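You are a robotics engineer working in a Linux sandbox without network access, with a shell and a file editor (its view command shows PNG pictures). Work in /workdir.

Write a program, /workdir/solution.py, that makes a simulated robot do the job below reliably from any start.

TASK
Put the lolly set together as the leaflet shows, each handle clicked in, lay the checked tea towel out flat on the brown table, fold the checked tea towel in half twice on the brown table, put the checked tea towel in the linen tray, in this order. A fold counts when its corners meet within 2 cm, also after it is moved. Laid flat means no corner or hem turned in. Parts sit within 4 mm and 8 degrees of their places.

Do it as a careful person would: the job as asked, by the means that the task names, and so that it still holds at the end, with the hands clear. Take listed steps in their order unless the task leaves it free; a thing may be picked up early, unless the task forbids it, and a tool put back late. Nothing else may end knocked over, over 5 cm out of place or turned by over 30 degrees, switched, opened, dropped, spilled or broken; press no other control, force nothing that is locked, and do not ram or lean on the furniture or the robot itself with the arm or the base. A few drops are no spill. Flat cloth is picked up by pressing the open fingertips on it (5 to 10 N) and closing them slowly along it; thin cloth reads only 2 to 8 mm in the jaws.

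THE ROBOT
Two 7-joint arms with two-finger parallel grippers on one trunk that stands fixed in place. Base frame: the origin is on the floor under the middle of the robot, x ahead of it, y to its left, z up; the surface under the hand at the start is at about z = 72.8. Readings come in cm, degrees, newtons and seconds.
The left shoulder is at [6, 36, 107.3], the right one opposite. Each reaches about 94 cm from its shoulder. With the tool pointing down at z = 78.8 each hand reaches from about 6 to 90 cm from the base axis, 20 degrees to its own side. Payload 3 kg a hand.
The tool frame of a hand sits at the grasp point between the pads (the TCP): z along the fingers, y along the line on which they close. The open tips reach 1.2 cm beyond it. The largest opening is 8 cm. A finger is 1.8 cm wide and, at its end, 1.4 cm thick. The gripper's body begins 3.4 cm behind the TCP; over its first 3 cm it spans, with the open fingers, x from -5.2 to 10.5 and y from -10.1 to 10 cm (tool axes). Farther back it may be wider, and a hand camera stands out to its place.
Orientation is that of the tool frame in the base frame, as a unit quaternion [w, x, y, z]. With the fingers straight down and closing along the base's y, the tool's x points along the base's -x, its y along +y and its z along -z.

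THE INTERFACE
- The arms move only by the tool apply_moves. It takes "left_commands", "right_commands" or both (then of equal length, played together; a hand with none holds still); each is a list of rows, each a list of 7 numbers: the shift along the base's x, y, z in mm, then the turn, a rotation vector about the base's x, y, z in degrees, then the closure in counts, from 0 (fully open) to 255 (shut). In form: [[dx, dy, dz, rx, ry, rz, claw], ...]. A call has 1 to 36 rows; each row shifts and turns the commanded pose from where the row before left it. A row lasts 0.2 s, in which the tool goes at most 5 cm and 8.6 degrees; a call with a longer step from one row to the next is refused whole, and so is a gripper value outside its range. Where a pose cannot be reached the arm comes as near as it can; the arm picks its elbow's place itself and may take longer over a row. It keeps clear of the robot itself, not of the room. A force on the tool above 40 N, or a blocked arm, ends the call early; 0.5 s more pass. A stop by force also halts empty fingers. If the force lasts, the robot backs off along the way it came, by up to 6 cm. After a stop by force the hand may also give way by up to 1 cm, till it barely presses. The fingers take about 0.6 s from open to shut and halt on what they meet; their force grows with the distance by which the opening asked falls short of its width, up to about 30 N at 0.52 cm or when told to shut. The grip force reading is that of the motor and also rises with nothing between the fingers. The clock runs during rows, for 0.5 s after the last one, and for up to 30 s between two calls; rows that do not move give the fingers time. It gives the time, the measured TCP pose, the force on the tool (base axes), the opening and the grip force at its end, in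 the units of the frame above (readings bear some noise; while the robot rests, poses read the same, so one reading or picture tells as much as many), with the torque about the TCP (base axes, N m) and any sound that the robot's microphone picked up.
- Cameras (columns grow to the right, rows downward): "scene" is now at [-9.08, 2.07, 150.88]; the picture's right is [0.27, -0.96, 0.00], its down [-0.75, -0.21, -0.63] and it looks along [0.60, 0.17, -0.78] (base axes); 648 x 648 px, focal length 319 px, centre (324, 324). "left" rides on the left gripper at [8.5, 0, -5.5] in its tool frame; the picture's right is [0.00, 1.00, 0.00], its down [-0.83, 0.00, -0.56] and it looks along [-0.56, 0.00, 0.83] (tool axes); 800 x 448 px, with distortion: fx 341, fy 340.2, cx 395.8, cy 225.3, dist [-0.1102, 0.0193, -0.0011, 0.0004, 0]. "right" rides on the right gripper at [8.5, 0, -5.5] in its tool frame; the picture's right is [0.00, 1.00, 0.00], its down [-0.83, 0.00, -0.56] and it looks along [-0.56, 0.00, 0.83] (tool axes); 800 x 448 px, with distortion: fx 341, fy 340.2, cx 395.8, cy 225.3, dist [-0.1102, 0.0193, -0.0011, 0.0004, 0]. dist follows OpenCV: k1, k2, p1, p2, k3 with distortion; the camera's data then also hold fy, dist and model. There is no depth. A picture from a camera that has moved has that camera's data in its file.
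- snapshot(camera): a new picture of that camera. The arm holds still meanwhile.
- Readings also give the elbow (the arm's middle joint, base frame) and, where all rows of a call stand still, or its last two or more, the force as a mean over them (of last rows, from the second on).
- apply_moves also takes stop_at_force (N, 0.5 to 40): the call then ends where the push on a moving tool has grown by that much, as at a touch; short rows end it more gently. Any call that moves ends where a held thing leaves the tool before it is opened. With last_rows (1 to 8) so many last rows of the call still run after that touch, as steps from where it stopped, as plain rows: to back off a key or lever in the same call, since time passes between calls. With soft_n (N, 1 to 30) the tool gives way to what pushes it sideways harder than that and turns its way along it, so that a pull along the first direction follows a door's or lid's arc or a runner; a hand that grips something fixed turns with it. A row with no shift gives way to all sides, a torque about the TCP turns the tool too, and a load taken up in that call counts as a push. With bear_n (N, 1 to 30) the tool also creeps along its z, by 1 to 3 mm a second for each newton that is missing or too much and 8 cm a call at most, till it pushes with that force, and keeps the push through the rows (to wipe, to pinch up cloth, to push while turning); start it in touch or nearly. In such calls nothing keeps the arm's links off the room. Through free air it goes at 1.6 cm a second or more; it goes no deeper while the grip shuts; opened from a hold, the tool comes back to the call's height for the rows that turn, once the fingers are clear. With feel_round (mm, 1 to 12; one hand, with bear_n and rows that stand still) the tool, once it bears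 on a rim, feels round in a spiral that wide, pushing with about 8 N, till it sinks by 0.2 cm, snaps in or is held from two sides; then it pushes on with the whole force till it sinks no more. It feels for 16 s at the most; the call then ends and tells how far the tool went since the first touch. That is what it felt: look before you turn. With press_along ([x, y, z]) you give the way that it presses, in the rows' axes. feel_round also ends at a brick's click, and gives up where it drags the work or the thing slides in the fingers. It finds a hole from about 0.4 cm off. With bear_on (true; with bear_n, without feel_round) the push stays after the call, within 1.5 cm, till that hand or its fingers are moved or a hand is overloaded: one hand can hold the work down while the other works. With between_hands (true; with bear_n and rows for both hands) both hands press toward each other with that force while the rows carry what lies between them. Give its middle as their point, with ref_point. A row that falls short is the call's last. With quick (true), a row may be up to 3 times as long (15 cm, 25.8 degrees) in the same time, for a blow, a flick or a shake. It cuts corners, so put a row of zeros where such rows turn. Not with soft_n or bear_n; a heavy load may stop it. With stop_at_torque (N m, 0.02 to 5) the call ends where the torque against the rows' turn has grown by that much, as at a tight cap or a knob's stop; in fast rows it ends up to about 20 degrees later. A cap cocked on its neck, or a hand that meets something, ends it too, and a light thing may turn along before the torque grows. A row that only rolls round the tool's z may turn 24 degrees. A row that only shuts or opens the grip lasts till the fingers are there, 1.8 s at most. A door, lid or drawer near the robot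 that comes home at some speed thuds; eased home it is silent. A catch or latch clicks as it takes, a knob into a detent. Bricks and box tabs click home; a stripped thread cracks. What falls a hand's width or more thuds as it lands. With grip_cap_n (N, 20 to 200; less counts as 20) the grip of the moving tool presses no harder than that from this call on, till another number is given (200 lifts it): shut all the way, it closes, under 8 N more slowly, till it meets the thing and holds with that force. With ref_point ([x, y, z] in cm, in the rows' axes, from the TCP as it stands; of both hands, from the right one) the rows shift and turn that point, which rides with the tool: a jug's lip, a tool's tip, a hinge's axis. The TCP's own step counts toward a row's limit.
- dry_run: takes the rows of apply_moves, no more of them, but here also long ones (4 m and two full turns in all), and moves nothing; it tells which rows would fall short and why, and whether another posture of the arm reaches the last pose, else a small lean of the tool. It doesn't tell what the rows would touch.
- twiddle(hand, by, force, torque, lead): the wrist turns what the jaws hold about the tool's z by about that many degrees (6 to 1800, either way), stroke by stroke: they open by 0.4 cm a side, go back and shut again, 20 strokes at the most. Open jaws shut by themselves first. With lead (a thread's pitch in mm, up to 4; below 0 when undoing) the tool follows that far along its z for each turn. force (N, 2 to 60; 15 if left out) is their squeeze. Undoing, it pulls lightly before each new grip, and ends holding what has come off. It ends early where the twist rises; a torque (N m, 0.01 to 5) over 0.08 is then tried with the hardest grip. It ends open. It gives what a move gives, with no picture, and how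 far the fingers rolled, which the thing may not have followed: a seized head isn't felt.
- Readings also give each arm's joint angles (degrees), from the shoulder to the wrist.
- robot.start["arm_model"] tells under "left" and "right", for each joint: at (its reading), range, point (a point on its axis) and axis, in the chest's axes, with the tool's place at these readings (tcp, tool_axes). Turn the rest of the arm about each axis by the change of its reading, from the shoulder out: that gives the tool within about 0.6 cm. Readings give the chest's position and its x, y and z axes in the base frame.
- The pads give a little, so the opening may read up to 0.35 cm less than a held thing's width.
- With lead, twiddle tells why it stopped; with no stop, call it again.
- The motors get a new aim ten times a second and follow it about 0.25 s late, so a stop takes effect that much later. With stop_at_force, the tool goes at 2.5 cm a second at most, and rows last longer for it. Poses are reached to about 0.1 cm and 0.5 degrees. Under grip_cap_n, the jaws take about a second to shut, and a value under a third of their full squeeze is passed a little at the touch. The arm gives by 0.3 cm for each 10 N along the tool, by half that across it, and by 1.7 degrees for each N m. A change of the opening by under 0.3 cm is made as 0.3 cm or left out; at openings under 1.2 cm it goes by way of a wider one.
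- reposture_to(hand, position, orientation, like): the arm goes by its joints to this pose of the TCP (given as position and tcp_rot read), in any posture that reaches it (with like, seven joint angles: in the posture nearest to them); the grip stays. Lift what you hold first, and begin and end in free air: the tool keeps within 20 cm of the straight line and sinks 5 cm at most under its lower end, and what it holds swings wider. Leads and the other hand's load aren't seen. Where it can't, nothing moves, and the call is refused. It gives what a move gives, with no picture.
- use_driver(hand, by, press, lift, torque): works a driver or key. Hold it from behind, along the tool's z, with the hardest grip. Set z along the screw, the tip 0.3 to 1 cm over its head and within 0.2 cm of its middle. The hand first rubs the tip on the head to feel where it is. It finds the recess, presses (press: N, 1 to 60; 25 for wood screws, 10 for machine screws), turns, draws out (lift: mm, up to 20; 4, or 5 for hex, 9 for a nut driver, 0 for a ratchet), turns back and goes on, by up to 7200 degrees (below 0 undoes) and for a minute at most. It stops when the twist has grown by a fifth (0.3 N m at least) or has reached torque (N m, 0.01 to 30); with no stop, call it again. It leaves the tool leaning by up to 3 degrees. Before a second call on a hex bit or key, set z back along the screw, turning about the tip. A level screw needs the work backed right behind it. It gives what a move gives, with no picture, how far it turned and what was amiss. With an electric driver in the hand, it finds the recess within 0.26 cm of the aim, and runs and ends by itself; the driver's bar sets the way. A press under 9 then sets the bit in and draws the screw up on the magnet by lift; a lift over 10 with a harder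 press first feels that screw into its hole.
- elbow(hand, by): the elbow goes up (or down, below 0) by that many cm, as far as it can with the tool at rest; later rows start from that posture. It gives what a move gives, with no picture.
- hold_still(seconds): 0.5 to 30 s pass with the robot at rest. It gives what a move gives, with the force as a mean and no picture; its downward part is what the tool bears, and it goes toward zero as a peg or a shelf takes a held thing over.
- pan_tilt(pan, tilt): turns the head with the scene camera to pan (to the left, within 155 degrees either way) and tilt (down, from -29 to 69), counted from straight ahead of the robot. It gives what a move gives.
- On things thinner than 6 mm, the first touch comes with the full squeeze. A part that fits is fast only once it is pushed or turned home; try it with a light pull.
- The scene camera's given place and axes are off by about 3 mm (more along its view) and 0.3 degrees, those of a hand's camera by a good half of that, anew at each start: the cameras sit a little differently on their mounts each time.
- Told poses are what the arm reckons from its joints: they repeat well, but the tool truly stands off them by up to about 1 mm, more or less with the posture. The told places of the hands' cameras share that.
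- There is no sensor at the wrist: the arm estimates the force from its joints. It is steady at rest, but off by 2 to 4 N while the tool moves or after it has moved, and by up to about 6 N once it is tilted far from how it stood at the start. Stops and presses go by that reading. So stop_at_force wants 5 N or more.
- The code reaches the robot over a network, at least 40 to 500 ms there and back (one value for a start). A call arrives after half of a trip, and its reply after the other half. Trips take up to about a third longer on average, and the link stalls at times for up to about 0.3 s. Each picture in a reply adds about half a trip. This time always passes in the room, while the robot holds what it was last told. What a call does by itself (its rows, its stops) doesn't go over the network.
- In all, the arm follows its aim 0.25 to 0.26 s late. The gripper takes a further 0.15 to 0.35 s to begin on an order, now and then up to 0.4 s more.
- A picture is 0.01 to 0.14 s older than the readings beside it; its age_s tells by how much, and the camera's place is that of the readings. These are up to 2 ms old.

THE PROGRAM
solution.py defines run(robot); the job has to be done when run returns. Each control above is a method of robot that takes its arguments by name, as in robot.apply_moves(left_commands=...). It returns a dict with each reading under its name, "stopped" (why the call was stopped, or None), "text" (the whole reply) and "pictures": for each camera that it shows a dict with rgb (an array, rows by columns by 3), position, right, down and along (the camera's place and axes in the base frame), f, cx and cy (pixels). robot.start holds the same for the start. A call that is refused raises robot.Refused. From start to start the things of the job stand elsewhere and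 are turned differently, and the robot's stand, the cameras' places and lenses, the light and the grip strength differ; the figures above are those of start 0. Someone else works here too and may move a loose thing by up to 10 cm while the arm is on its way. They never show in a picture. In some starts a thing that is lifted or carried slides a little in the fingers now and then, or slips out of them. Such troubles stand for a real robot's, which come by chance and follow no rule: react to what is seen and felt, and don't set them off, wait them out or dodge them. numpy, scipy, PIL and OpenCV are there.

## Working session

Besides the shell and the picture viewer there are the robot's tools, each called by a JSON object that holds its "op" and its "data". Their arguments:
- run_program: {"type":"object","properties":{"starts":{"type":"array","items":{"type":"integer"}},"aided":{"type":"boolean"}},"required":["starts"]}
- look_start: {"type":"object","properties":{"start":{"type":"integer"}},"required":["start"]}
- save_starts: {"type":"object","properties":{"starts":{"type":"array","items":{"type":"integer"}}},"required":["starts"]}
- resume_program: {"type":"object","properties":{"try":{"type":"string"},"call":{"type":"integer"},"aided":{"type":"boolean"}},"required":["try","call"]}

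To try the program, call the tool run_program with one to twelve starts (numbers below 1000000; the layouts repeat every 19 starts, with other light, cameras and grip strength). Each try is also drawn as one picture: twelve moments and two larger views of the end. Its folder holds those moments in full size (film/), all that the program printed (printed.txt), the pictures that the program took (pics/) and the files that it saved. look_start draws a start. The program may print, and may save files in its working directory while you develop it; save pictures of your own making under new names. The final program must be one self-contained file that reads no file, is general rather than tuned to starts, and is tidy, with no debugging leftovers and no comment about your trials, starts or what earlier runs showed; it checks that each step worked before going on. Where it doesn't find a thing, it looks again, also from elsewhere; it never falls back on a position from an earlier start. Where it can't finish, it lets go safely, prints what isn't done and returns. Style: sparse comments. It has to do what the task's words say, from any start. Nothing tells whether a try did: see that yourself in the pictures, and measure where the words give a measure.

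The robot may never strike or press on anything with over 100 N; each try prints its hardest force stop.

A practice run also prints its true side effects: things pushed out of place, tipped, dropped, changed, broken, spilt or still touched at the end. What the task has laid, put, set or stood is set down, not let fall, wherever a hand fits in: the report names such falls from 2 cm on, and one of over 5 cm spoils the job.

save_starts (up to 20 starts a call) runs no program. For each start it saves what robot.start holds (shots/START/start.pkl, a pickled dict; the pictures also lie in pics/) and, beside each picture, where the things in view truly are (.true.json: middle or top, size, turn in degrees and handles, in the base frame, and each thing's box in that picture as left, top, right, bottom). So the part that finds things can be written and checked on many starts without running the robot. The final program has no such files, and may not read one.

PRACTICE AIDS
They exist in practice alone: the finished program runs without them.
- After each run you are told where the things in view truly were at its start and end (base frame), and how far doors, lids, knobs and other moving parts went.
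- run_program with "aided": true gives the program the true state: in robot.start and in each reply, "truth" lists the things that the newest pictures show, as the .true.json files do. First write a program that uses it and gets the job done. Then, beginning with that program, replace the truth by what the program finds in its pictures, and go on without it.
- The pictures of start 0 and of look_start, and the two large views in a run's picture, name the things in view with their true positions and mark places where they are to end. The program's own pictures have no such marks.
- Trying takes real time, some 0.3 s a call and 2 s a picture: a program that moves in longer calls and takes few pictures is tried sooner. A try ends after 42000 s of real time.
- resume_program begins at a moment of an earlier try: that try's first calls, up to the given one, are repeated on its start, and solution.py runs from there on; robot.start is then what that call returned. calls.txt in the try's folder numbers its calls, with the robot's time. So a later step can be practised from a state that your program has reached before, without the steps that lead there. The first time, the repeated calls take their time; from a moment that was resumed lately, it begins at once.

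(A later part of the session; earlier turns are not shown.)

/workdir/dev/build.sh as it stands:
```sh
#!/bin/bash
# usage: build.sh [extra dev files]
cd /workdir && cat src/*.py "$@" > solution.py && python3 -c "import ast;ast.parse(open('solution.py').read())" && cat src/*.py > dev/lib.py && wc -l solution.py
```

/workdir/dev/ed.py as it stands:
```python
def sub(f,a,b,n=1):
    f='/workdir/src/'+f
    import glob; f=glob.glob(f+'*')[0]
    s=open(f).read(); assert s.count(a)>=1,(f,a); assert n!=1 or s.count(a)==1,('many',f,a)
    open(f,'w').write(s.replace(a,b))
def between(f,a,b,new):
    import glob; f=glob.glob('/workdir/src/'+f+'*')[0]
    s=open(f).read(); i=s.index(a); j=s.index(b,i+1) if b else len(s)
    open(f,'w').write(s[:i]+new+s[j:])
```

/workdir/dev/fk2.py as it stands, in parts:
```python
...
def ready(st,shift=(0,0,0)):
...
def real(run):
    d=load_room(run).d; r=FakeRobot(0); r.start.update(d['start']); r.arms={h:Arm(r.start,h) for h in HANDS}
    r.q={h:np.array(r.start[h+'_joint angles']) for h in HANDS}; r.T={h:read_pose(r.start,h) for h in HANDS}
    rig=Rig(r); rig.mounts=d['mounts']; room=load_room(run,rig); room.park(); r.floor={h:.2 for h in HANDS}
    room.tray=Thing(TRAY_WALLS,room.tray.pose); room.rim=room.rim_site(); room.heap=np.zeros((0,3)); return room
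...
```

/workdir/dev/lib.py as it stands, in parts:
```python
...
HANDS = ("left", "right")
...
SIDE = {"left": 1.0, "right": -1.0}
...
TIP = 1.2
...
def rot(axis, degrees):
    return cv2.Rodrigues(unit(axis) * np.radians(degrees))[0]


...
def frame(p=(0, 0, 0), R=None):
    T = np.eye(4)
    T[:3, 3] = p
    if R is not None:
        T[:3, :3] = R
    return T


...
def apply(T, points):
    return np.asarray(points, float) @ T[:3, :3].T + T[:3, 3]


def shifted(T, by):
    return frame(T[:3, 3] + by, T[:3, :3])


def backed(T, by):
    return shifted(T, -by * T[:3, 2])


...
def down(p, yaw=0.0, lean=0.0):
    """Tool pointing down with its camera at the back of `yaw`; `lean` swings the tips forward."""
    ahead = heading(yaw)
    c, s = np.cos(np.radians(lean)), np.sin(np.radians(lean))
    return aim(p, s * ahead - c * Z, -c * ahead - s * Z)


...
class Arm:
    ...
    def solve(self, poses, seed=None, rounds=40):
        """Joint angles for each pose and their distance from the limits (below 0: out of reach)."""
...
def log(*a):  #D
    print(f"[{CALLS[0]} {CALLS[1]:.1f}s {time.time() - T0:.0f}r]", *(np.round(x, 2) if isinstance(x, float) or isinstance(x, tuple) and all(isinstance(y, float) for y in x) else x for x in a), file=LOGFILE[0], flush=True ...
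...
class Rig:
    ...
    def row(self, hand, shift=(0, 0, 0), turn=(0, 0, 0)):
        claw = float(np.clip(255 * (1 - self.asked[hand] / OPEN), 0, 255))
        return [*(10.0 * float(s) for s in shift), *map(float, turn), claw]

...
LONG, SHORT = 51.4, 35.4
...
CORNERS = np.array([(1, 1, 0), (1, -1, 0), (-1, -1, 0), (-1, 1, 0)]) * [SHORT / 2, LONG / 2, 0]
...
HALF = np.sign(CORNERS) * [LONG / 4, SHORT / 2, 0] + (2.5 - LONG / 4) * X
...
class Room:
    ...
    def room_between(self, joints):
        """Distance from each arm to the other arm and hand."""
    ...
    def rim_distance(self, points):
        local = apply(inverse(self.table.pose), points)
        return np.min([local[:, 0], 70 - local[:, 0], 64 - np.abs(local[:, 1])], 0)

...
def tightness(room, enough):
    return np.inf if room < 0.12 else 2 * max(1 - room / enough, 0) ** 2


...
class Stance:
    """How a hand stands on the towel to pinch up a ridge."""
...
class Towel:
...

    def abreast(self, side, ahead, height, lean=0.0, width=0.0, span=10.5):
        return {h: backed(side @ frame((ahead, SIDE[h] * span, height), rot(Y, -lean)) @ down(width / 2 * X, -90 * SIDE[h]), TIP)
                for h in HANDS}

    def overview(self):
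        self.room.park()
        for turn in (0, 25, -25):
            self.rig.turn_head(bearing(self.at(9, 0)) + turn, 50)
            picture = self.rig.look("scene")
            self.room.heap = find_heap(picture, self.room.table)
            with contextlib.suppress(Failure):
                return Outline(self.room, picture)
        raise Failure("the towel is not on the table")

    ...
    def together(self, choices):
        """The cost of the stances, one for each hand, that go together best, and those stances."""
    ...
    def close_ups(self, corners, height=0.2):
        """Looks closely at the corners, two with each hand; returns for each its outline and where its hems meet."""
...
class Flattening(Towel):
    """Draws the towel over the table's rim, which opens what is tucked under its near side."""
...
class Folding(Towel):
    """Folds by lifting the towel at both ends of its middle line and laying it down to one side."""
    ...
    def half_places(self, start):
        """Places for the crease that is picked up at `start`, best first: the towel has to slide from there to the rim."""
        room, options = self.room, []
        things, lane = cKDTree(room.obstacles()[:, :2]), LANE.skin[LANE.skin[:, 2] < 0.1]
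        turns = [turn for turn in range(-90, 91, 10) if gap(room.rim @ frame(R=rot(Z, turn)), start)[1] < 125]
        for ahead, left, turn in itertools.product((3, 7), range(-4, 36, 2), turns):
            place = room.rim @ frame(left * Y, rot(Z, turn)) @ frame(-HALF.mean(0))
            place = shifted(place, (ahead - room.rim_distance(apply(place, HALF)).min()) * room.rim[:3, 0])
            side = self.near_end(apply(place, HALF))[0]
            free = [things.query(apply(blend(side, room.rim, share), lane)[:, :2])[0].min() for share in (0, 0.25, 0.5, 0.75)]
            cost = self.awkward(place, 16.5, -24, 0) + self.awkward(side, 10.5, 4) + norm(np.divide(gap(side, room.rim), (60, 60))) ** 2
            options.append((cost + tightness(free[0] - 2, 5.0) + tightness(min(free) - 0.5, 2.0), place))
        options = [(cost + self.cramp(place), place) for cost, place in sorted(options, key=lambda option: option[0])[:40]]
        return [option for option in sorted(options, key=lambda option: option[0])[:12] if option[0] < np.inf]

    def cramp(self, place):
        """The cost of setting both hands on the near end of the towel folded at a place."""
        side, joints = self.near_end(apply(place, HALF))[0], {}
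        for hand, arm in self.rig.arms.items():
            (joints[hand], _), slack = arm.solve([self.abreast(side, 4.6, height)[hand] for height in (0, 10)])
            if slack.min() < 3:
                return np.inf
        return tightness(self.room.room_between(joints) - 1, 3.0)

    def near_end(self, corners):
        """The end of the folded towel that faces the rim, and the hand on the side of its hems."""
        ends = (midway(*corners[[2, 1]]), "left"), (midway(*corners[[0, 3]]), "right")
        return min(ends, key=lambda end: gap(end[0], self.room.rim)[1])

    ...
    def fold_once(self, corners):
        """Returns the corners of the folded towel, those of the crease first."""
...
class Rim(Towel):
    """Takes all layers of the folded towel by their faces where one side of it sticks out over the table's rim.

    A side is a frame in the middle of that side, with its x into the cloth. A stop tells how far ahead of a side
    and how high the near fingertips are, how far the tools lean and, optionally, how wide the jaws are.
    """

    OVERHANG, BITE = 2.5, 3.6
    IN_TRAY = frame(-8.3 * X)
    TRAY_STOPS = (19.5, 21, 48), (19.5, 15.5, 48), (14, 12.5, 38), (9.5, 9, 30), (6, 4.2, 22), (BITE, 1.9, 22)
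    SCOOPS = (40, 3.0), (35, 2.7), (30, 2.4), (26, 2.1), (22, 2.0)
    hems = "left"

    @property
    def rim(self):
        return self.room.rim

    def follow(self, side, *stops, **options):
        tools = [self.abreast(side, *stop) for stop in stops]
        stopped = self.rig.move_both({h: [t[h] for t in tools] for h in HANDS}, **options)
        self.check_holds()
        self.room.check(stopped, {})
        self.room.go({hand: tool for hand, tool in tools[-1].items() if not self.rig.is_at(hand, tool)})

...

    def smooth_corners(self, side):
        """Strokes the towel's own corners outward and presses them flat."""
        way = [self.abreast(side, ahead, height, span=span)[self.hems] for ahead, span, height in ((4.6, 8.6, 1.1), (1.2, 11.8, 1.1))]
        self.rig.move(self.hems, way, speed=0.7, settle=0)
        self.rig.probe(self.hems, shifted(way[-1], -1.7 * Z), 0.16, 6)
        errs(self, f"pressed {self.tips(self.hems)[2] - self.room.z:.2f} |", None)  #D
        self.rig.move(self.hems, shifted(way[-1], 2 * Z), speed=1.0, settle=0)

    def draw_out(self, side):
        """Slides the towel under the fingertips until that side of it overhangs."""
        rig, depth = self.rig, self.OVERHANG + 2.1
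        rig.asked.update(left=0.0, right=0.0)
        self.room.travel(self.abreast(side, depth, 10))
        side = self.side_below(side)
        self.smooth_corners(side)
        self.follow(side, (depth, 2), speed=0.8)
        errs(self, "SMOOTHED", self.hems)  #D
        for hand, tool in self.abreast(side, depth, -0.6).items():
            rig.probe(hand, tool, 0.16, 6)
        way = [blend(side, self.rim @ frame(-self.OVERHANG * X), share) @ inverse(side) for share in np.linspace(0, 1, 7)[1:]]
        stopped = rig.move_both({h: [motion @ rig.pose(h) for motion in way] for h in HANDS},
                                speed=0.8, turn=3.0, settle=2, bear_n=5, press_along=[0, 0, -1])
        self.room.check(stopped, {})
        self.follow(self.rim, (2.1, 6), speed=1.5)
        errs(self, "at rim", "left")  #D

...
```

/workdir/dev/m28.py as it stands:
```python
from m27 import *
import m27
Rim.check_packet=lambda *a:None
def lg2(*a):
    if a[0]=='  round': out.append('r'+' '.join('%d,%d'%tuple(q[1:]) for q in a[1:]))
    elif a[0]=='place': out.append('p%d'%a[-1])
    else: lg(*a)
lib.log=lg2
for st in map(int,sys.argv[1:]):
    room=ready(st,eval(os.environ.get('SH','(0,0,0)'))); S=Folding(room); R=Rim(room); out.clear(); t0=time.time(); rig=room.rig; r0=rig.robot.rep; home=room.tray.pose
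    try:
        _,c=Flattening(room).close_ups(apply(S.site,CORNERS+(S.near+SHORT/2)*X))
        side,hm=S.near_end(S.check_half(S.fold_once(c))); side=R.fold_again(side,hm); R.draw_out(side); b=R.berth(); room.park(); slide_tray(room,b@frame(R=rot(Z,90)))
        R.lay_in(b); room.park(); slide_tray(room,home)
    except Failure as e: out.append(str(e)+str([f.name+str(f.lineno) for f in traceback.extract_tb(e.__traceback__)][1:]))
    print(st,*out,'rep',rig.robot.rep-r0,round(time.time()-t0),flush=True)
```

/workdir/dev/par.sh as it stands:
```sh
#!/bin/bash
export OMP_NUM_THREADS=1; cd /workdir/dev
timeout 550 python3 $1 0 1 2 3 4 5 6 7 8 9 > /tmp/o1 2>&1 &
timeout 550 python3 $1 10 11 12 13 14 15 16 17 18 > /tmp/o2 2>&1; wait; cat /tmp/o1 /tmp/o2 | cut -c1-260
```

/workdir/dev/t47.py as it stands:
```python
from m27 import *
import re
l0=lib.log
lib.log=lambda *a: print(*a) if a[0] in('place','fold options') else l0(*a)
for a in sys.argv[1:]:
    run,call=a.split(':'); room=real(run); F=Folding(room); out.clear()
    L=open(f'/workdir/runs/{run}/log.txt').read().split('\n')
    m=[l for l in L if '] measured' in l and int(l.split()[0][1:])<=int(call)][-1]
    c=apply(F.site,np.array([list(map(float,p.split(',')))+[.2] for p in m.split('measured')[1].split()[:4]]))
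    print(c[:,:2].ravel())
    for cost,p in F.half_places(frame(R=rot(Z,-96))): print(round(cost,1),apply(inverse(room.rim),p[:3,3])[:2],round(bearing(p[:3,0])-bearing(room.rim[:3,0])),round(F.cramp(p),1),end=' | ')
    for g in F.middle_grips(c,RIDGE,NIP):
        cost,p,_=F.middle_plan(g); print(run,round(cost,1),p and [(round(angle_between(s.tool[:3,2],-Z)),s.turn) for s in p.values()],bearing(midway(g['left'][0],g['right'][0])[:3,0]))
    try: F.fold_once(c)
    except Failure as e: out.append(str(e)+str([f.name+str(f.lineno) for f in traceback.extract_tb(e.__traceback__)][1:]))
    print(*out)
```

```bash
cd /workdir/dev && cat > t49.py <<'EOF'
from m27 import *
room=real('119_start92'); F=Folding(room)
for turn in (-30,-20,-10,0,10,20):
  for left in (4,12):
    place = room.rim @ frame(left * Y, rot(Z, turn)) @ frame(-HALF.mean(0))
    place = shifted(place, (3 - room.rim_distance(apply(place, HALF)).min()) * room.rim[:3, 0])
    side=F.near_end(apply(place,HALF))[0]; row=[]
    for skew in (0,10,-10,20,-20):
        q={};sl=[]
        for h,arm in room.rig.arms.items():
            j,s=arm.solve([F.abreast(sd,4.6,ht,SIDE[h]*skew)[h] for sd,ht in ((side,0),(side,10),(room.rim@frame(-2.5*X),0))]); q[h]=j; sl.append(s.min())
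        row.append('%4.1f %4.1f (%d)'%(*(room.room_between({h:q[h][k] for h in HANDS}) for k in (0,1)),min(sl)))
    print(turn,left,*row,sep='   ')
EOF
python3 t49.py
```

```text
-30   4    1.6  1.6 (37)    0.8  0.7 (33)    3.3  3.4 (34)    0.4 -0.1 (17)    2.4  2.5 (32)
-30   12    2.4  2.4 (37)    1.3  1.2 (33)    4.2  4.3 (34)    1.4  1.2 (17)    3.3  3.5 (32)
-20   4    0.2  0.2 (37)   -0.0 -0.3 (33)    2.3  2.5 (34)   -2.6 -3.3 (17)    1.9  2.0 (32)
-20   12    0.9  0.9 (37)    0.3  0.2 (33)    3.0  3.1 (34)   -2.0 -2.3 (17)    2.3  2.5 (32)
-10   4   -0.9 -0.9 (37)   -2.5 -3.1 (33)    1.0  1.2 (34)   -3.8 -5.2 (17)    2.0  1.9 (32)
-10   12   -0.3 -0.3 (37)   -1.5 -1.9 (33)    2.0  2.2 (34)   -5.0 -5.3 (16)    2.0  2.0 (32)
0   4   -8.1 -8.7 (32)   -4.5 -4.8 (23)   -6.7 -8.0 (28)    1.3  1.0 (16)   -9.5 -10.4 (-2)
0   12   -8.0 -8.8 (-3)   -5.5 -6.2 (19)   -7.9 -8.3 (-11)   -0.1 -0.6 (13)   -7.8 -8.8 (-20)
10   4   -7.0 -7.4 (31)   -2.6 -2.7 (31)   -8.1 -9.3 (26)    2.3  1.6 (17)   -9.9 -11.0 (17)
10   12   -8.0 -8.5 (7)   -4.1 -4.2 (26)   -8.6 -9.3 (-7)    1.8  1.5 (17)   -6.9 -8.0 (-15)
20   4   -5.0 -5.3 (32)   -0.5 -0.4 (33)   -7.9 -9.1 (25)    1.8  0.9 (17)   -7.6 -8.2 (10)
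20   12   -6.4 -6.8 (24)   -1.9 -1.9 (33)   -8.3 -9.5 (-1)    2.3  1.4 (17)   -7.5 -7.8 (-8)
```

```bash
cd /workdir/dev && cat > e.py <<'EOF'
from ed import *
between('32','    def abreast(','    def overview(','''    def abreast(self, side, ahead, height, leans=0.0, width=0.0, span=10.5):
        """Both tools along a side of the towel: a frame in the middle of that side, with its x into the cloth."""
        return {h: backed(side @ frame((ahead, SIDE[h] * span, height), rot(Y, -lean)) @ down(width / 2 * X, -90 * SIDE[h]), TIP)
                for h, lean in zip(HANDS, np.broadcast_to(leans, 2))}

    def leans_on(self, side):
        """The cost of setting both hands on a side, and how far each leans to let the other arm pass."""
        leans, choices = (0, 10, -10, 20, -20), {}
        for hand, arm in self.rig.arms.items():
            tools = [self.abreast(side, 4.6, 4, lean)[hand] for lean in leans]
            choices[hand] = [Stance(abs(lean) / 30, tool, q, lean) for lean, tool, q, slack in zip(leans, tools, *arm.solve(tools)) if slack > 8]
        cost, plan = self.together(choices)
        return cost, [plan[hand].turn if plan else 0 for hand in HANDS]

''')
between('34','    def cramp(','    def near_end(','')
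sub('34','''            options.append((cost + tightness(free[0] - 2, 5.0) + tightness(min(free) - 0.5, 2.0), place))
        options = [(cost + self.cramp(place), place) for cost, place in''','''            options.append((cost + tightness(free[0] - 2, 5.0) + tightness(min(free) - 0.5, 2.0), place, side))
        options = [(cost + self.leans_on(side)[0], place) for cost, place, side in''')
sub('35','''    A side is a frame in the middle of that side, with its x into the cloth. A stop tells how far ahead of a side
    and how high the near fingertips are, how far the tools lean and, optionally, how wide the jaws are.
''','''    A stop tells how far ahead of a side and how high the near fingertips are, how far the tools lean and how wide the jaws are.
''')
sub('35','def smooth_corners(self, side):','def smooth_corners(self, side, leans):')
sub('35','self.abreast(side, ahead, height, span=span)[self.hems]','self.abreast(side, ahead, height, leans, 0, span)[self.hems]')
sub('35','''        rig, depth = self.rig, self.OVERHANG + 2.1
''','''        rig, depth, leans = self.rig, self.OVERHANG + 2.1, self.leans_on(side)[1]
        any(leans) and log("LEANS", leans)  #D
''')
sub('35','self.abreast(side, depth, 10))','self.abreast(side, depth, 10, leans))')
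sub('35','''        self.smooth_corners(side)
        self.follow(side, (depth, 2), speed''','''        self.smooth_corners(side, leans)
        self.follow(side, (depth, 2, leans), speed''')
sub('35','self.abreast(side, depth, -0.6).items()','self.abreast(side, depth, -0.6, leans).items()')
EOF
python3 e.py; ./build.sh; sed -i 's/,round(F.cramp(p),1)//' t47.py; python3 t47.py 119_start92:1100 2>&1 | cut -c1-900
```

```text
3039 solution.py
[ 87.86  29.14  82.09 -21.94  47.11 -17.96  52.37  33.07]
3.7 [30.12 10.2 ] -10 | 3.7 [32.05  6.46] -20 | 3.7 [30.12  8.2 ] -10 | 3.9 [32.05  8.46] -20 | 4.0 [30.12  6.2 ] -10 | 4.1 [30.12 12.2 ] -10 | 4.3 [33.14  4.82] -30 | 4.3 [32.05  4.46] -20 | 4.4 [33.14  6.83] -30 | 4.7 [33.14  2.82] -30 | 4.7 [27.4 14. ] 0 | 4.7 [32.05 10.46] -20 | 119_start92 3.2 [(25, 0), (17, 0)] -96.40405380609866
119_start92 inf None 83.59594619390134
fold options [7.52  inf 7.6   inf 7.85 7.85  inf  inf  inf  inf 8.4   inf]
place [ 5.29 -1.26] -19
. ASIDE['fold_once'] (17,0)
```

```bash
cd /workdir/dev && nproc && ./par.sh m28.py | sed -E 's/r-[0-9, -]+//g'
```

```text
2
0 p-50 . rep 21 34
1 p77 (6,0)(12,0) rep 9 36
2 p-70 (6,0) rep 13 33
3 p-67 (6,0) SHORT['fold_once'] rep 16 35
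4 p74 . rep 19 33
5 p83 . rep 19 35
6 p-63 . rep 16 22
7 p67 (6,0) SHORT['fold_once'] rep 17 33
8 p-70 . rep 21 32
9 p-70 . rep 23 32
10 p-60 (6,0) rep 16 21
11 p-60 . rep 18 35
12 p67 (6,0) SHORT['fold_once'] rep 17 22
13 p-60 (6,0) rep 10 33
14 p70 (6,0) rep 13 22
15 p74 (6,0) rep 12 35
16 p84 (6,0)(12,0) rep 18 37
17 p-60 (6,0)(6,0) rep 14 21
18 p67 (12,0)(6,0) rep 15 23
```

```bash
cd /workdir/dev && cat > t50.py <<'EOF'
from m27 import *
def lg2(*a):
    if a[0] in('  SHORT','place','fold options'): print(*a)
lib.log=lg2
for st in map(int,sys.argv[1:]):
    room=ready(st); S=Folding(room)
    _,c=Flattening(room).close_ups(apply(S.site,CORNERS+(S.near+SHORT/2)*X))
    S.fold_once(c)
EOF
python3 t50.py 3 7 12 | cut -c1-250
```

```text
fold options [0.45 0.52 0.5  0.54 0.54 0.58 0.79 0.69 0.71 0.85 0.92 0.8  4.13 4.25 4.29  inf 4.32 4.36 4.39  inf 4.55 4.57  inf 4.7 ]
place [ 4.48 -7.74] -67
  SHORT 0 1 [2.2 9.3] [2.4 0. ] [  20.   86.    3.   26.   -3.   66. -128.] [ 31.  35.  -1. 124.   1.  21.  -1.] left hand out of reach
fold options [10.66 10.67 10.76   inf   inf 11.37   inf   inf 11.81 11.87   inf   inf  1.26  1.37  1.47  1.54  1.59  1.45  1.69  1.68  1.85  1.91  1.73  1.82]
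place [5.07 9.51] 67
  SHORT 0 1 [2.4 0.3] [2.  9.7] [ 24.  39.   4. 115.  -5.  26.   2.] [   8.   88.   37.   29.  -43.   54. -122.] right hand out of reach
fold options [1.55 1.43 1.61 1.76 1.65 1.64 1.83 1.92 1.88 2.19 2.03 2.07]
place [5.5  8.07] 67
  SHORT 0 1 [2.4 0.5] [2.2 9.9] [ 26.  42.   4. 107.  -6.  31.   2.] [  13.   87.    9.   26.  -11.   52. -130.] right hand out of reach
```

```bash
cd /workdir && python3 dev/sm.py 119 | sed -E 's/ (h|s|t)[0-9]+//g' | cut -c1-330
```

```text
start101 778r c490 [-.1 -.0 .4 .2 .2 7.3 1.7 10.7] I c527 [.1 .0 .4 .3 1.0 .3 .9 .4] c560 FOLD1[-.1 .8 -.0 .2 .4] 1.3 1.5 c612 PACKET[19.0 18.3 26.6 .6] 1.8 c636 FOLD2 1.8 c676 PACKET[16.9 17.6 26.1 4.7] 1.6 c677 !the corners of the folded towel do n 2510r
    c720 !the right camera cannot be brought o 2802r
    c749 !a corner of T is not where it should 3007r
    c911 [-.0 -.2 .2 .5 .5 8.7 .9 9.2] I c948 [.2 .2 .4 .5 .2 .0 .5 .0] c981 FOLD1[.3 2.0 .2 1.6 .2] 1.7 3.3 c982 !the first fold is askew 4510r
    c1105 [.5 .4 1.3 .5 .1 11.1 .3 11.3] I c1142 [.4 .4 -.1 .1 .7 .7 .6 .1] c1175 FOLD1[-.2 1.1 -.1 .3 .4] 1.0 1.3 c1226 PACKET[18.8 18.7 26.5 2.4] 1.9
start103 784r c466 [-.1 -.1 .4 .4 .4 8.8 .1 9.2] I c501 [.2 .2 .4 .3 .3 .6 .1 .0] c539 FOLD1[-.2 2.6 .4 .4 1.8] 3.1 1.9 c540 !the first fold is askew 1904r
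    c700 [.3 .4 .6 .4 .4 14.0 1.7 14.2] I c735 [.2 .6 .1 .2 .1 .3 .8 .2] c773 FOLD1[-.1 .5 -.1 .5 .2] 0.4 1.5 c825 PACKET[18.9 18.2 26.3 1.1] 1.4 c848 FOLD2 1.5 c885 PACKET[17.3 18.1 26.4 .7] 1.2 c896 SUCCESS 1.2 4089r
   
start104 359r c420 [.2 .0 .8 .1 .0 11.1 2.2 11.4] I c454 [.3 .1 .2 .1 .0 .5 .5 .0] c493 FOLD1[-.5 .7 -.3 .1 .3] 1.4 0.9 c544 PACKET[18.7 17.9 26.4 .4] 1.3 c545 !the corners of the folded towel do n 1839r
    c725 [.3 .1 .7 1.2 .1 7.0 .1 10.2] I c758 [.3 .1 .2 .4 .5 .5 .4 .2] c795 FOLD1[-.4 .9 -.3 .1 .5] 1.2 0.7 c846 PACKET[18.8 18.0 26.5 .5] 1.3 c868 FOLD2 1.4 c905 PACKET[18.2 17.6 26.2 .8] 1.2 c916 SUCCESS 1.3 3998r
   
start80 889r c462 [1.0 .3 1.2 .6 .5 8.3 .3 6.5] I MISSED c486 [1.0 .0 1.0 .6 .1 8.3 .5 6.8] c495 !T does not come to lie flat 1890r
    c570 [.0 .2 .1 .3 .2 10.8 .9 11.2] I c605 [.1 .1 .0 1.1 1.0 .0 .6 .2] I c643 [.3 .2 .0 1.0 .8 .4 .3 .1] c650 !T does not come to lie flat 2989r
    c683 !T is not in the right hand 3174r
    c761 !T is not in the right hand 3861r
    c865 [.1 -.1 .4 1.0 .1 10.6 .7 10.8] I c899 [.0 .1 .1 1.0 .0 .2 .1 .2] I c936 [-.3 .1 .1 .9 1.0 .2 .0 1.0] c943 !T does not come to lie flat 4958r
    c1017 [.9 .5 .4 .4 .2 8.5 1.0 7.4] I c1052 [1.2 .3 .4 .3 .1 .8 .4 .3] c1061 !T does not come to lie flat 5604r
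   
start81 1049r c604 [.2 .1 .5 .2 .2 9.6 .3 12.3] I c639 [.2 .3 .2 .7 .3 .1 .5 .5] c682 FOLD1[-.0 .7 -.3 .3 .8] 0.7 1.3 c733 PACKET[17.9 18.6 26.4 .1] 1.3 c734 !the corners of the folded towel do n 2544r
    c766 !T is not in the right hand 2810r
    c908 [.2 -.1 -.1 .3 2.3 13.6 1.7 10.4] I c947 [.1 .2 .2 .0 .5 6.3 4.0 .1] I c982 [.3 .5 .2 .2 2.1 4.6 .1 .4] c989 !T does not come to lie flat 4095r
    c1081 !a corner of T is not where it should 4618r
    c1181 [.3 .2 -.0 1.7 1.3 14.2 1.7 11.0] I c1217 [.3 .9 .3 .5 3.3 2.1 .2 .7] c1226 !T does not come to lie flat 5383r
   
start92 629r c313 !a handle has to be put down where th 647r
    c580 [-.0 .7 .3 1.4 .3 10.2 .9 9.8] I c615 [.5 .3 .4 .3 .1 .1 .2 .3] c649 FOLD1[.1 1.5 -.8 .2 1.1] 1.2 1.8 c650 !the first fold is askew 2118r
    c781 [-.0 .1 -.1 1.8 .5 10.8 1.5 12.7] I c816 [.4 .1 .1 1.0 .4 .2 .2 .7] I c850 [.5 .1 .2 .6 1.1 .2 .3 .7] c885 FOLD1[-.3 .5 -.3 .4 .4] 0.9 0.6 c925 !a corner of T is not where it should 3870r
    c1042 [-.1 -.0 .0 1.0 .3 10.4 .9 9.2] I c1077 [.5 -.0 .1 .6 .1 .2 .1 .2] c1111 FOLD1[-.3 .4 -.5 .3 .6] 0.9 0.3 c1112 !there is no clear way for the arms 4982r
    c1245 [.4 .4 .7 1.1 .5 8.0 .9 7.8] I
start93 912r c517 c518 !T has not opened out 1720r
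    c617 [.4 .0 .5 2.4 .3 9.0 1.7 6.9] I c653 [.3 .2 .1 .0 .2 .0 .3 .1] c685 FOLD1[.1 1.2 .1 .3 .2] 1.2 1.0 c736 PACKET[18.0 18.5 26.3 1.8] 1.7 c759 FOLD2 1.9 c797 PACKET[17.1 18.2 26.8 1.7] 1.5 c808 SUCCESS 1.4 3325r
   
start94 962r c524 [-.1 .2 .5 -.3 .3 8.6 .1 11.2] I c561 [.2 .2 .1 -.0 .3 .4 .2 .0] c596 FOLD1[.2 .4 -.1 .3 .2] 0.3 0.6 c648 PACKET[18.2 18.0 26.3 1.4] 1.2 c671 FOLD2 1.3 c707 PACKET[17.8 17.6 26.2 1.6] 1.0 c718 SUCCESS 0.9 2894r
   
start95 789r c465 [2.0 .2 -.2 1.6 1.6 9.1 2.2 19.4] I c503 [.5 .3 .1 .2 1.2 .4 .3 .7] c512 !T does not come to lie flat 1626r
    c589 [-.0 .1 .5 inf .1 8.5 3.7 7.9] I c625 [.2 .1 .2 .4 .1 .3 .0 .3] c658 FOLD1[-.1 .2 .2 .3 .2] 0.6 1.0 c710 PACKET[18.7 18.8 26.5 .8] 1.2 c734 FOLD2 1.2 c774 PACKET[16.4 17.9 26.8 .8] 1.0 c786 SUCCESS 1.1 3139r
   
start96 973r c527 [.1 .2 1.2 .4 .4 12.3 .4 10.5] I c562 [.2 .3 .2 .4 .0 .1 .2 .3] c597 FOLD1[.3 .5 .6 .3 .4] 0.5 1.5 c652 PACKET[18.8 18.6 26.7 .8] 1.8 c675 FOLD2 1.8 c712 PACKET[17.4 18.0 26.4 .8] 2.3 c725 SUCCESS 2.3 2995r
   
start97 884r c458 [-.0 .1 .6 .7 .3 7.8 1.3 8.3] I c493 [.4 .3 .3 .6 .0 .0 .2 .2] c529 FOLD1[-.2 .7 -.2 .4 .2] 0.9 0.6 c582 PACKET[18.4 18.2 26.1 2.1] 1.7 c605 FOLD2 1.4 c643 PACKET[17.8 18.2 26.3 1.9] 1.5 c654 SUCCESS 1.5 2691r
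   
start98 1120r c641 [.1 -.0 .7 .2 .2 9.3 .8 9.8] I c677 [.1 .3 .1 .3 .3 .4 .3 .3] c708 FOLD1[-.3 .5 -.1 .1 .2] 0.7 0.6 c759 PACKET[18.3 18.6 26.2 1.1] 1.2 c782 FOLD2 1.3 c823 PACKET[17.2 17.6 26.1 .8] 1.8 c834 SUCCESS 1.7 3062r
   
```

```bash
cd /workdir && sed -i 's/\[5800\]/[6000]/' src/01_dev.py && dev/build.sh && cp -r src old/src_120
```

```text
3039 solution.py
```

{"op": "run_program", "data": {"starts": [92,48,106,107,108,109,110,118,119,120,121,124], "aided": true}}

```text
start 92: the program ran to its end; ended at 2656 s after 1121 calls; force stops 2, the hardest at 40 N; side effects: none; picture: runs/123_start92/film.png
truly, at the start (base frame, cm): 
truly, at the end (base frame, cm): lolly stand middle [57.0, -38.7, 74.6], turned 85.0 degrees; filling funnel middle [53.1, -38.4, 76.8], turned -132.0 degrees; lolly mould middle [58.1, -44.3, 76.9], turned 85.0 degrees; lolly mould middle [59.0, -33.3, 76.9], turned -95.0 degrees; lolly mould middle [58.5, -38.9, 76.9], turned -95.0 degrees; lolly handle middle [58.5, -38.9, 79.8], turned 85.0 degrees; lolly handle middle [59.0, -33.3, 79.8], turned 86.0 degrees; lolly handle middle [58.1, -44.3, 79.8], turned 86.0 degrees; checked tea towel middle [67.8, 6.2, 72.7], its own corners [[48.0, -17.4, 72.6], [81.8, -21.0, 73.6], [88.1, 29.1, 73.1], [54.0, 33.6, 72.0]], 98% lying open; brown table top [84.7, 5.3, 72.5], turned -105.0 degrees; tray top [83.9, 45.1, 73.1], turned -94.0 degrees
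EXC TimeoutError()

start 48: the program ran to its end; ended at 2706 s after 1042 calls; force stops 6, the hardest at 57 N; side effects: none; picture: runs/123_start48/film.png
truly, at the start (base frame, cm): 
truly, at the end (base frame, cm): checked tea towel middle [46.2, 27.9, 74.3], its own corners [[31.9, 50.7, 74.2], [49.3, 55.3, 75.9], [67.3, 7.9, 74.4], [45.4, 2.7, 74.2]], 65% lying open; brown table top [69.4, 30.0, 73.9], turned -75.0 degrees; tray top [51.6, 74.6, 74.5], turned -60.0 degrees; drying block middle [70.0, -2.6, 75.4], turned -65.0 degrees; linen tray middle [51.6, 74.6, 75.6], turned -60.0 degrees
EXC TimeoutError()

start 106: the program ran to its end; ended at 1495 s after 722 calls; force stops 2, the hardest at 40 N; side effects: none; picture: runs/123_start106/film.png
truly, at the start (base frame, cm): 
truly, at the end (base frame, cm): lolly stand middle [62.7, -33.3, 75.4], turned -71.0 degrees; filling funnel middle [66.3, -32.2, 77.6], turned 45.0 degrees; lolly mould middle [63.0, -39.1, 77.7], turned 109.0 degrees; lolly mould middle [59.4, -28.6, 77.7], turned 109.0 degrees; lolly mould middle [61.2, -33.9, 77.7], turned -71.0 degrees; lolly handle middle [63.0, -39.1, 80.6], turned -71.0 degrees; lolly handle middle [61.2, -33.9, 80.6], turned -71.0 degrees; lolly handle middle [59.4, -28.6, 80.6], turned 109.0 degrees; checked tea towel middle [52.1, 60.1, 74.3], its own corners [[38.3, 54.4, 75.2], [38.2, 55.1, 74.3], [38.6, 54.1, 74.2], [40.4, 55.5, 74.3]], 27% lying open; brown table top [67.2, 19.1, 73.3], turned -76.0 degrees; tray top [52.3, 59.4, 73.9], turned -103.0 degrees

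start 107: the program ran to its end; ended at 1702 s after 744 calls; force stops 2, the hardest at 40 N; side effects: none; picture: runs/123_start107/film.png
truly, at the start (base frame, cm): lolly stand middle [54.6, -48.9, 74.2], turned -92.0 degrees; filling funnel middle [46.9, -25.6, 74.8], turned -81.0 degrees; lolly mould middle [54.1, -29.7, 75.7], turned -94.0 degrees; lolly mould middle [42.5, -43.4, 75.7], turned -106.0 degrees; lolly mould middle [40.8, -54.7, 75.7], turned -67.0 degrees; lolly handle middle [49.8, -66.2, 73.7], turned 57.0 degrees; lolly handle middle [68.7, -27.7, 73.7], turned 33.0 degrees; lolly handle middle [71.2, -66.3, 73.7], turned -37.0 degrees; checked tea towel middle [65.9, -8.3, 74.2], its own corners [[58.9, -14.6, 72.2], [69.7, -19.7, 75.4], [72.1, 2.3, 72.2], [63.0, -4.1, 76.9]], 24% lying open; brown table top [78.6, -14.6, 72.1], turned -102.0 degrees; tray top [74.7, 31.3, 72.7], turned -121.0 degrees; drying block middle [67.5, -51.6, 73.6], turned -102.0 degrees; linen tray middle [74.7, 31.3, 73.8], turned -121.0 degrees
truly, at the end (base frame, cm): lolly stand middle [50.6, -56.9, 74.2], turned -92.0 degrees; filling funnel middle [54.3, -57.0, 76.4], turned 15.0 degrees; lolly mould middle [49.2, -51.3, 76.5], turned 88.0 degrees; lolly mould middle [48.9, -62.5, 76.5], turned -92.0 degrees; lolly mould middle [49.0, -56.9, 76.5], turned -92.0 degrees; lolly handle middle [49.0, -56.9, 79.4], turned 88.0 degrees; lolly handle middle [49.2, -51.3, 79.4], turned -92.0 degrees; lolly handle middle [48.9, -62.5, 79.4], turned -92.0 degrees; checked tea towel middle [75.4, 31.6, 73.1], its own corners [[81.5, 17.8, 73.1], [81.9, 18.6, 74.6], [81.2, 17.9, 73.2], [80.8, 18.0, 73.1]], 26% lying open; brown table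 top [78.6, -14.6, 72.1], turned -102.0 degrees; tray top [74.8, 31.1, 72.7], turned -121.0 degrees

start 108: the program ran to its end; ended at 1712 s after 772 calls; force stops 0; side effects: none; picture: runs/123_start108/film.png
truly, at the start (base frame, cm): lolly stand middle [63.2, -24.7, 75.5], turned -84.0 degrees; filling funnel middle [46.2, -9.8, 76.1], turned -95.0 degrees; lolly mould middle [55.9, -9.8, 77.0], turned -90.0 degrees; lolly mould middle [51.9, -18.6, 77.0], turned -96.0 degrees; lolly mould middle [50.9, -37.4, 77.0], turned -78.0 degrees; lolly handle middle [54.1, 0.1, 75.0], turned 65.0 degrees; lolly handle middle [62.6, -42.0, 75.0], turned 114.0 degrees; lolly handle middle [68.7, -7.9, 75.0], turned 146.0 degrees; checked tea towel middle [65.1, 17.1, 75.5], its own corners [[56.9, 12.7, 73.5], [64.3, 4.2, 74.7], [75.3, 28.1, 73.5], [60.7, 28.8, 73.6]], 25% lying open; brown table top [74.2, 15.3, 73.4], turned -84.0 degrees; tray top [60.6, 60.0, 74.0], turned -95.0 degrees; drying block middle [75.0, -23.3, 74.9], turned -84.0 degrees; lolly set leaflet middle [95.6, -16.6, 86.7], turned -72.0 degrees
truly, at the end (base frame, cm): lolly stand middle [65.3, -32.9, 75.5], turned -83.0 degrees; filling funnel middle [69.0, -32.4, 77.7], turned -48.0 degrees; lolly mould middle [63.1, -27.6, 77.8], turned 97.0 degrees; lolly mould middle [63.7, -33.1, 77.8], turned 97.0 degrees; lolly mould middle [64.3, -38.7, 77.8], turned 96.0 degrees; lolly handle middle [63.1, -27.6, 80.7], turned 97.0 degrees; lolly handle middle [64.3, -38.7, 80.7], turned 97.0 degrees; lolly handle middle [63.7, -33.1, 80.7], turned 97.0 degrees; checked tea towel middle [60.4, 60.5, 74.4], its own corners [[47.4, 53.6, 75.8], [47.5, 53.3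, 74.1], [48.1, 52.6, 74.2], [47.4, 53.2, 75.2]], 26% lying open; brown table top [74.2, 15.3, 73.4], turned -84.0 degrees; tray top [60.6, 59.9, 74.0], turned -96.0 degrees

start 109: the program ran to its end; ended at 2012 s after 856 calls; force stops 3, the hardest at 41 N; side effects: none; picture: runs/123_start109/film.png
truly, at the start (base frame, cm): lolly stand middle [58.5, -27.6, 74.2], turned -8.0 degrees; filling funnel middle [40.2, -34.3, 74.8], turned -103.0 degrees; lolly mould middle [39.8, -43.5, 75.7], turned -91.0 degrees; lolly mould middle [40.7, -50.5, 75.7], turned -103.0 degrees; lolly mould middle [39.1, -59.0, 75.7], turned -77.0 degrees; lolly handle middle [49.8, -37.3, 73.7], turned 17.0 degrees; lolly handle middle [48.4, -57.4, 73.7], turned 69.0 degrees; lolly handle middle [63.2, -71.5, 73.7], turned -68.0 degrees; checked tea towel middle [69.2, -8.5, 74.3], its own corners [[61.9, -11.6, 72.2], [72.9, -20.7, 73.5], [77.8, 1.1, 72.3], [65.4, -0.4, 76.8]], 22% lying open; brown table top [75.1, -16.3, 72.1], turned -101.0 degrees; tray top [73.9, 26.2, 72.7], turned -111.0 degrees; drying block middle [64.2, -53.4, 73.6], turned -101.0 degrees; linen tray middle [73.9, 26.2, 73.9], turned -111.0 degrees
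truly, at the end (base frame, cm): lolly stand middle [46.6, -55.4, 74.2], turned -7.0 degrees; filling funnel middle [47.1, -51.7, 76.4], turned 136.0 degrees; lolly mould middle [52.0, -57.7, 76.5], turned -8.0 degrees; lolly mould middle [46.5, -57.0, 76.5], turned -7.0 degrees; lolly mould middle [40.9, -56.2, 76.5], turned 172.0 degrees; lolly handle middle [52.0, -57.7, 79.4], turned -8.0 degrees; lolly handle middle [40.9, -56.2, 79.4], turned -8.0 degrees; lolly handle middle [46.5, -57.0, 79.4], turned -8.0 degrees; checked tea towel middle [74.3, 26.7, 73.1], its own corners [[82.4, 14.3, 73.8], [82.3, 14.3, 73.4], [82.8, 14.2, 73.3], [83.0, 14.6, 73.9]], 26% lying open; brown table top [75.1, -16.3, 72.1], turned -101.0 degrees; tray top [73.9, 26.2, 72.7], turned -111.0 degrees

start 110: the program ran to its end; ended at 1562 s after 701 calls; force stops 0; side effects: none; picture: runs/123_start110/film.png
truly, at the start (base frame, cm): lolly stand middle [54.6, -35.0, 74.2], turned -114.0 degrees; filling funnel middle [45.9, -16.1, 74.8], turned -112.0 degrees; lolly mould middle [44.5, -30.6, 75.7], turned -105.0 degrees; lolly mould middle [48.0, -49.8, 75.7], turned -118.0 degrees; lolly mould middle [39.8, -34.5, 75.7], turned -111.0 degrees; lolly handle middle [60.7, -20.6, 73.7], turned 177.0 degrees; lolly handle middle [74.2, -28.6, 73.7], turned 101.0 degrees; lolly handle middle [63.5, -58.3, 73.7], turned -44.0 degrees; checked tea towel middle [72.4, 1.5, 74.2], its own corners [[65.0, -5.5, 72.2], [76.4, -12.1, 75.3], [79.9, 12.8, 72.2], [65.2, 17.0, 72.2]], 29% lying open; brown table top [78.0, -6.4, 72.1], turned -103.0 degrees; tray top [72.7, 34.8, 72.7], turned -88.0 degrees; drying block middle [65.8, -43.1, 73.6],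 turned -103.0 degrees; linen tray middle [72.7, 34.8, 73.8], turned -88.0 degrees; lolly set leaflet middle [89.4, -44.2, 85.3], turned -104.0 degrees
truly, at the end (base frame, cm): lolly stand middle [54.7, -53.3, 74.2], turned -115.0 degrees; filling funnel middle [58.1, -55.0, 76.4], turned -62.0 degrees; lolly mould middle [53.3, -52.6, 76.5], turned 65.0 degrees; lolly mould middle [55.6, -47.6, 76.5], turned 65.0 degrees; lolly mould middle [50.9, -57.7, 76.5], turned 65.0 degrees; lolly handle middle [50.9, -57.7, 79.4], turned 65.0 degrees; lolly handle middle [53.3, -52.6, 79.4], turned 64.0 degrees; lolly handle middle [55.6, -47.6, 79.4], turned 65.0 degrees; checked tea towel middle [72.8, 34.2, 73.1], its own corners [[60.2, 42.4, 72.8], [60.1, 41.9, 74.3], [60.5, 42.4, 73.9], [60.8, 42.5, 72.9]], 26% lying open; brown table top [78.0, -6.4, 72.1], turned -103.0 degrees; tray top [72.9, 34.9, 72.7], turned -88.0 degrees

start 118: the program ran to its end; ended at 1433 s after 650 calls; force stops 1, the hardest at 40 N; side effects: none; picture: runs/123_start118/film.png
truly, at the start (base frame, cm): 
truly, at the end (base frame, cm): lolly stand middle [43.9, -45.7, 75.2], turned 141.0 degrees; filling funnel middle [41.5, -48.7, 77.4], turned -60.0 degrees; lolly mould middle [45.0, -44.5, 77.5], turned -39.0 degrees; lolly mould middle [40.6, -40.9, 77.5], turned -39.0 degrees; lolly mould middle [49.3, -48.1, 77.5], turned -39.0 degrees; lolly handle middle [45.0, -44.5, 80.4], turned -39.0 degrees; lolly handle middle [49.3, -48.1, 80.4], turned -39.0 degrees; lolly handle middle [40.6, -40.9, 80.4], turned -39.0 degrees; checked tea towel middle [69.4, 37.7, 74.1], its own corners [[57.1, 46.2, 74.5], [57.4, 46.2, 74.3], [57.1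, 46.2, 74.2], [56.9, 45.8, 74.6]], 26% lying open; brown table top [72.4, -1.0, 73.1], turned -103.0 degrees; tray top [69.6, 38.5, 73.7], turned -90.0 degrees

start 119: the program ran to its end; ended at 1178 s after 621 calls; force stops 0; side effects: none; picture: runs/123_start119/film.png
truly, at the start (base frame, cm): lolly stand middle [66.2, -15.5, 74.3], turned 81.0 degrees; filling funnel middle [41.7, -22.0, 74.9], turned -92.0 degrees; lolly mould middle [53.5, -17.2, 75.8], turned -92.0 degrees; lolly mould middle [49.4, -25.9, 75.8], turned -131.0 degrees; lolly mould middle [44.0, -44.9, 75.8], turned -92.0 degrees; lolly handle middle [48.7, -29.3, 73.8], turned -168.0 degrees; lolly handle middle [72.9, -35.0, 73.8], turned 25.0 degrees; lolly handle middle [65.1, -51.9, 73.8], turned 117.0 degrees; checked tea towel middle [57.9, 7.1, 74.4], its own corners [[48.3, 5.3, 72.3], [54.4, -6.2, 72.9], [70.1, 12.8, 72.3], [57.6, 20.6, 72.4]], 25% lying open; brown table top [72.7, 1.3, 72.2], turned -101.0 degrees; tray top [75.1, 48.1, 72.8], turned -117.0 degrees; drying block middle [62.2, -35.9, 73.7], turned -101.0 degrees; lolly set leaflet middle [89.6, -35.8, 85.5], turned -99.0 degrees
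truly, at the end (base frame, cm): lolly stand middle [66.3, -15.6, 74.3], turned 81.0 degrees; filling funnel middle [41.7, -22.0, 74.9], turned -92.0 degrees; lolly mould middle [67.9, -15.9, 76.6], turned -99.0 degrees; lolly mould middle [67.0, -21.4, 76.6], turned -100.0 degrees; lolly mould middle [68.8, -10.3, 76.6], turned 81.0 degrees; lolly handle middle [67.0, -21.4, 79.5], turned 80.0 degrees; lolly handle middle [67.9, -15.9, 79.5], turned -100.0 degrees; lolly handle middle [60.7, -17.1, 73.8], turned 109.0 degrees; checked tea towel middle [57.8, 7.1, 74.3], its own corners [[48.1, 5.3, 72.3], [54.4, -6.2, 72.9], [70.1, 12.8, 72.3], [57.6, 20.6, 72.4]], 25% lying open; brown table top [72.7, 1.3, 72.2], turned -101.0 degrees; tray top [75.1, 48.1, 72.8], turned -117.0 degrees
Not done: the lolly set and the towel, as the lolly set is not complete.

start 120: the program ran to its end; ended at 1489 s after 696 calls; force stops 0; side effects: none; picture: runs/123_start120/film.png
truly, at the start (base frame, cm): 
truly, at the end (base frame, cm): lolly stand middle [61.4, -23.1, 74.4], turned -62.0 degrees; filling funnel middle [64.8, -21.2, 76.6], turned 163.0 degrees; lolly mould middle [60.1, -23.9, 76.7], turned -62.0 degrees; lolly mould middle [57.4, -18.9, 76.7], turned 119.0 degrees; lolly mould middle [62.7, -28.8, 76.7], turned 118.0 degrees; lolly handle middle [60.1, -23.9, 79.6], turned -62.0 degrees; lolly handle middle [57.4, -18.9, 79.6], turned 119.0 degrees; lolly handle middle [62.7, -28.8, 79.6], turned -62.0 degrees; checked tea towel middle [44.9, 66.9, 73.3], its own corners [[49.8, 81.1, 74.1], [49.9, 81.0, 73.0], [48.7, 80.9, 73.2], [49.5, 81.0, 74.0]], 26% lying open; brown table top [65.4, 26.1, 72.3], turned -77.0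 degrees; tray top [44.5, 67.3, 72.9], turned -54.0 degrees

start 121: the program ran to its end; ended at 1498 s after 652 calls; force stops 1, the hardest at 40 N; side effects: none; picture: runs/123_start121/film.png
truly, at the start (base frame, cm): 
truly, at the end (base frame, cm): lolly stand middle [52.3, -58.7, 75.5], turned -100.0 degrees; filling funnel middle [56.0, -59.3, 77.7], turned -37.0 degrees; lolly mould middle [49.8, -63.9, 77.8], turned -100.0 degrees; lolly mould middle [51.8, -52.9, 77.8], turned 80.0 degrees; lolly mould middle [50.8, -58.4, 77.8], turned 80.0 degrees; lolly handle middle [49.8, -63.9, 80.7], turned -100.0 degrees; lolly handle middle [51.8, -52.9, 80.7], turned -101.0 degrees; lolly handle middle [50.8, -58.4, 80.7], turned -100.0 degrees; checked tea towel middle [71.5, 29.8, 74.4], its own corners [[60.5, 39.8, 74.1], [60.5, 40.1, 74.9], [61.0, 40.2, 74.8], [61.6, 40.3, 74.3]], 26% lying open; brown table top [75.5, -14.9, 73.4], turned -100.0 degrees; tray top [71.7, 30.4, 74.0], turned -98.0 degrees

start 124: the program ran to its end; ended at 2637 s after 1071 calls; force stops 2, the hardest at 42 N; side effects: du towel is still touched; picture: runs/123_start124/film.png
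truly, at the start (base frame, cm): 
truly, at the end (base frame, cm): lolly stand middle [78.4, -24.4, 74.1], turned 172.0 degrees; checked tea towel middle [49.2, 39.9, 83.6], its own corners [[49.6, 14.8, 72.6], [54.3, 35.3, 74.8], [49.3, 50.5, 109.3], [48.8, 40.0, 81.0]], 19% lying open; brown table top [69.4, 30.0, 72.0], turned -75.0 degrees; tray top [51.7, 74.7, 72.6], turned -60.0 degrees; drying block middle [70.0, -2.6, 73.5], turned -65.0 degrees; linen tray middle [51.7, 74.7, 73.8], turned -60.0 degrees
EXC TimeoutError()
```

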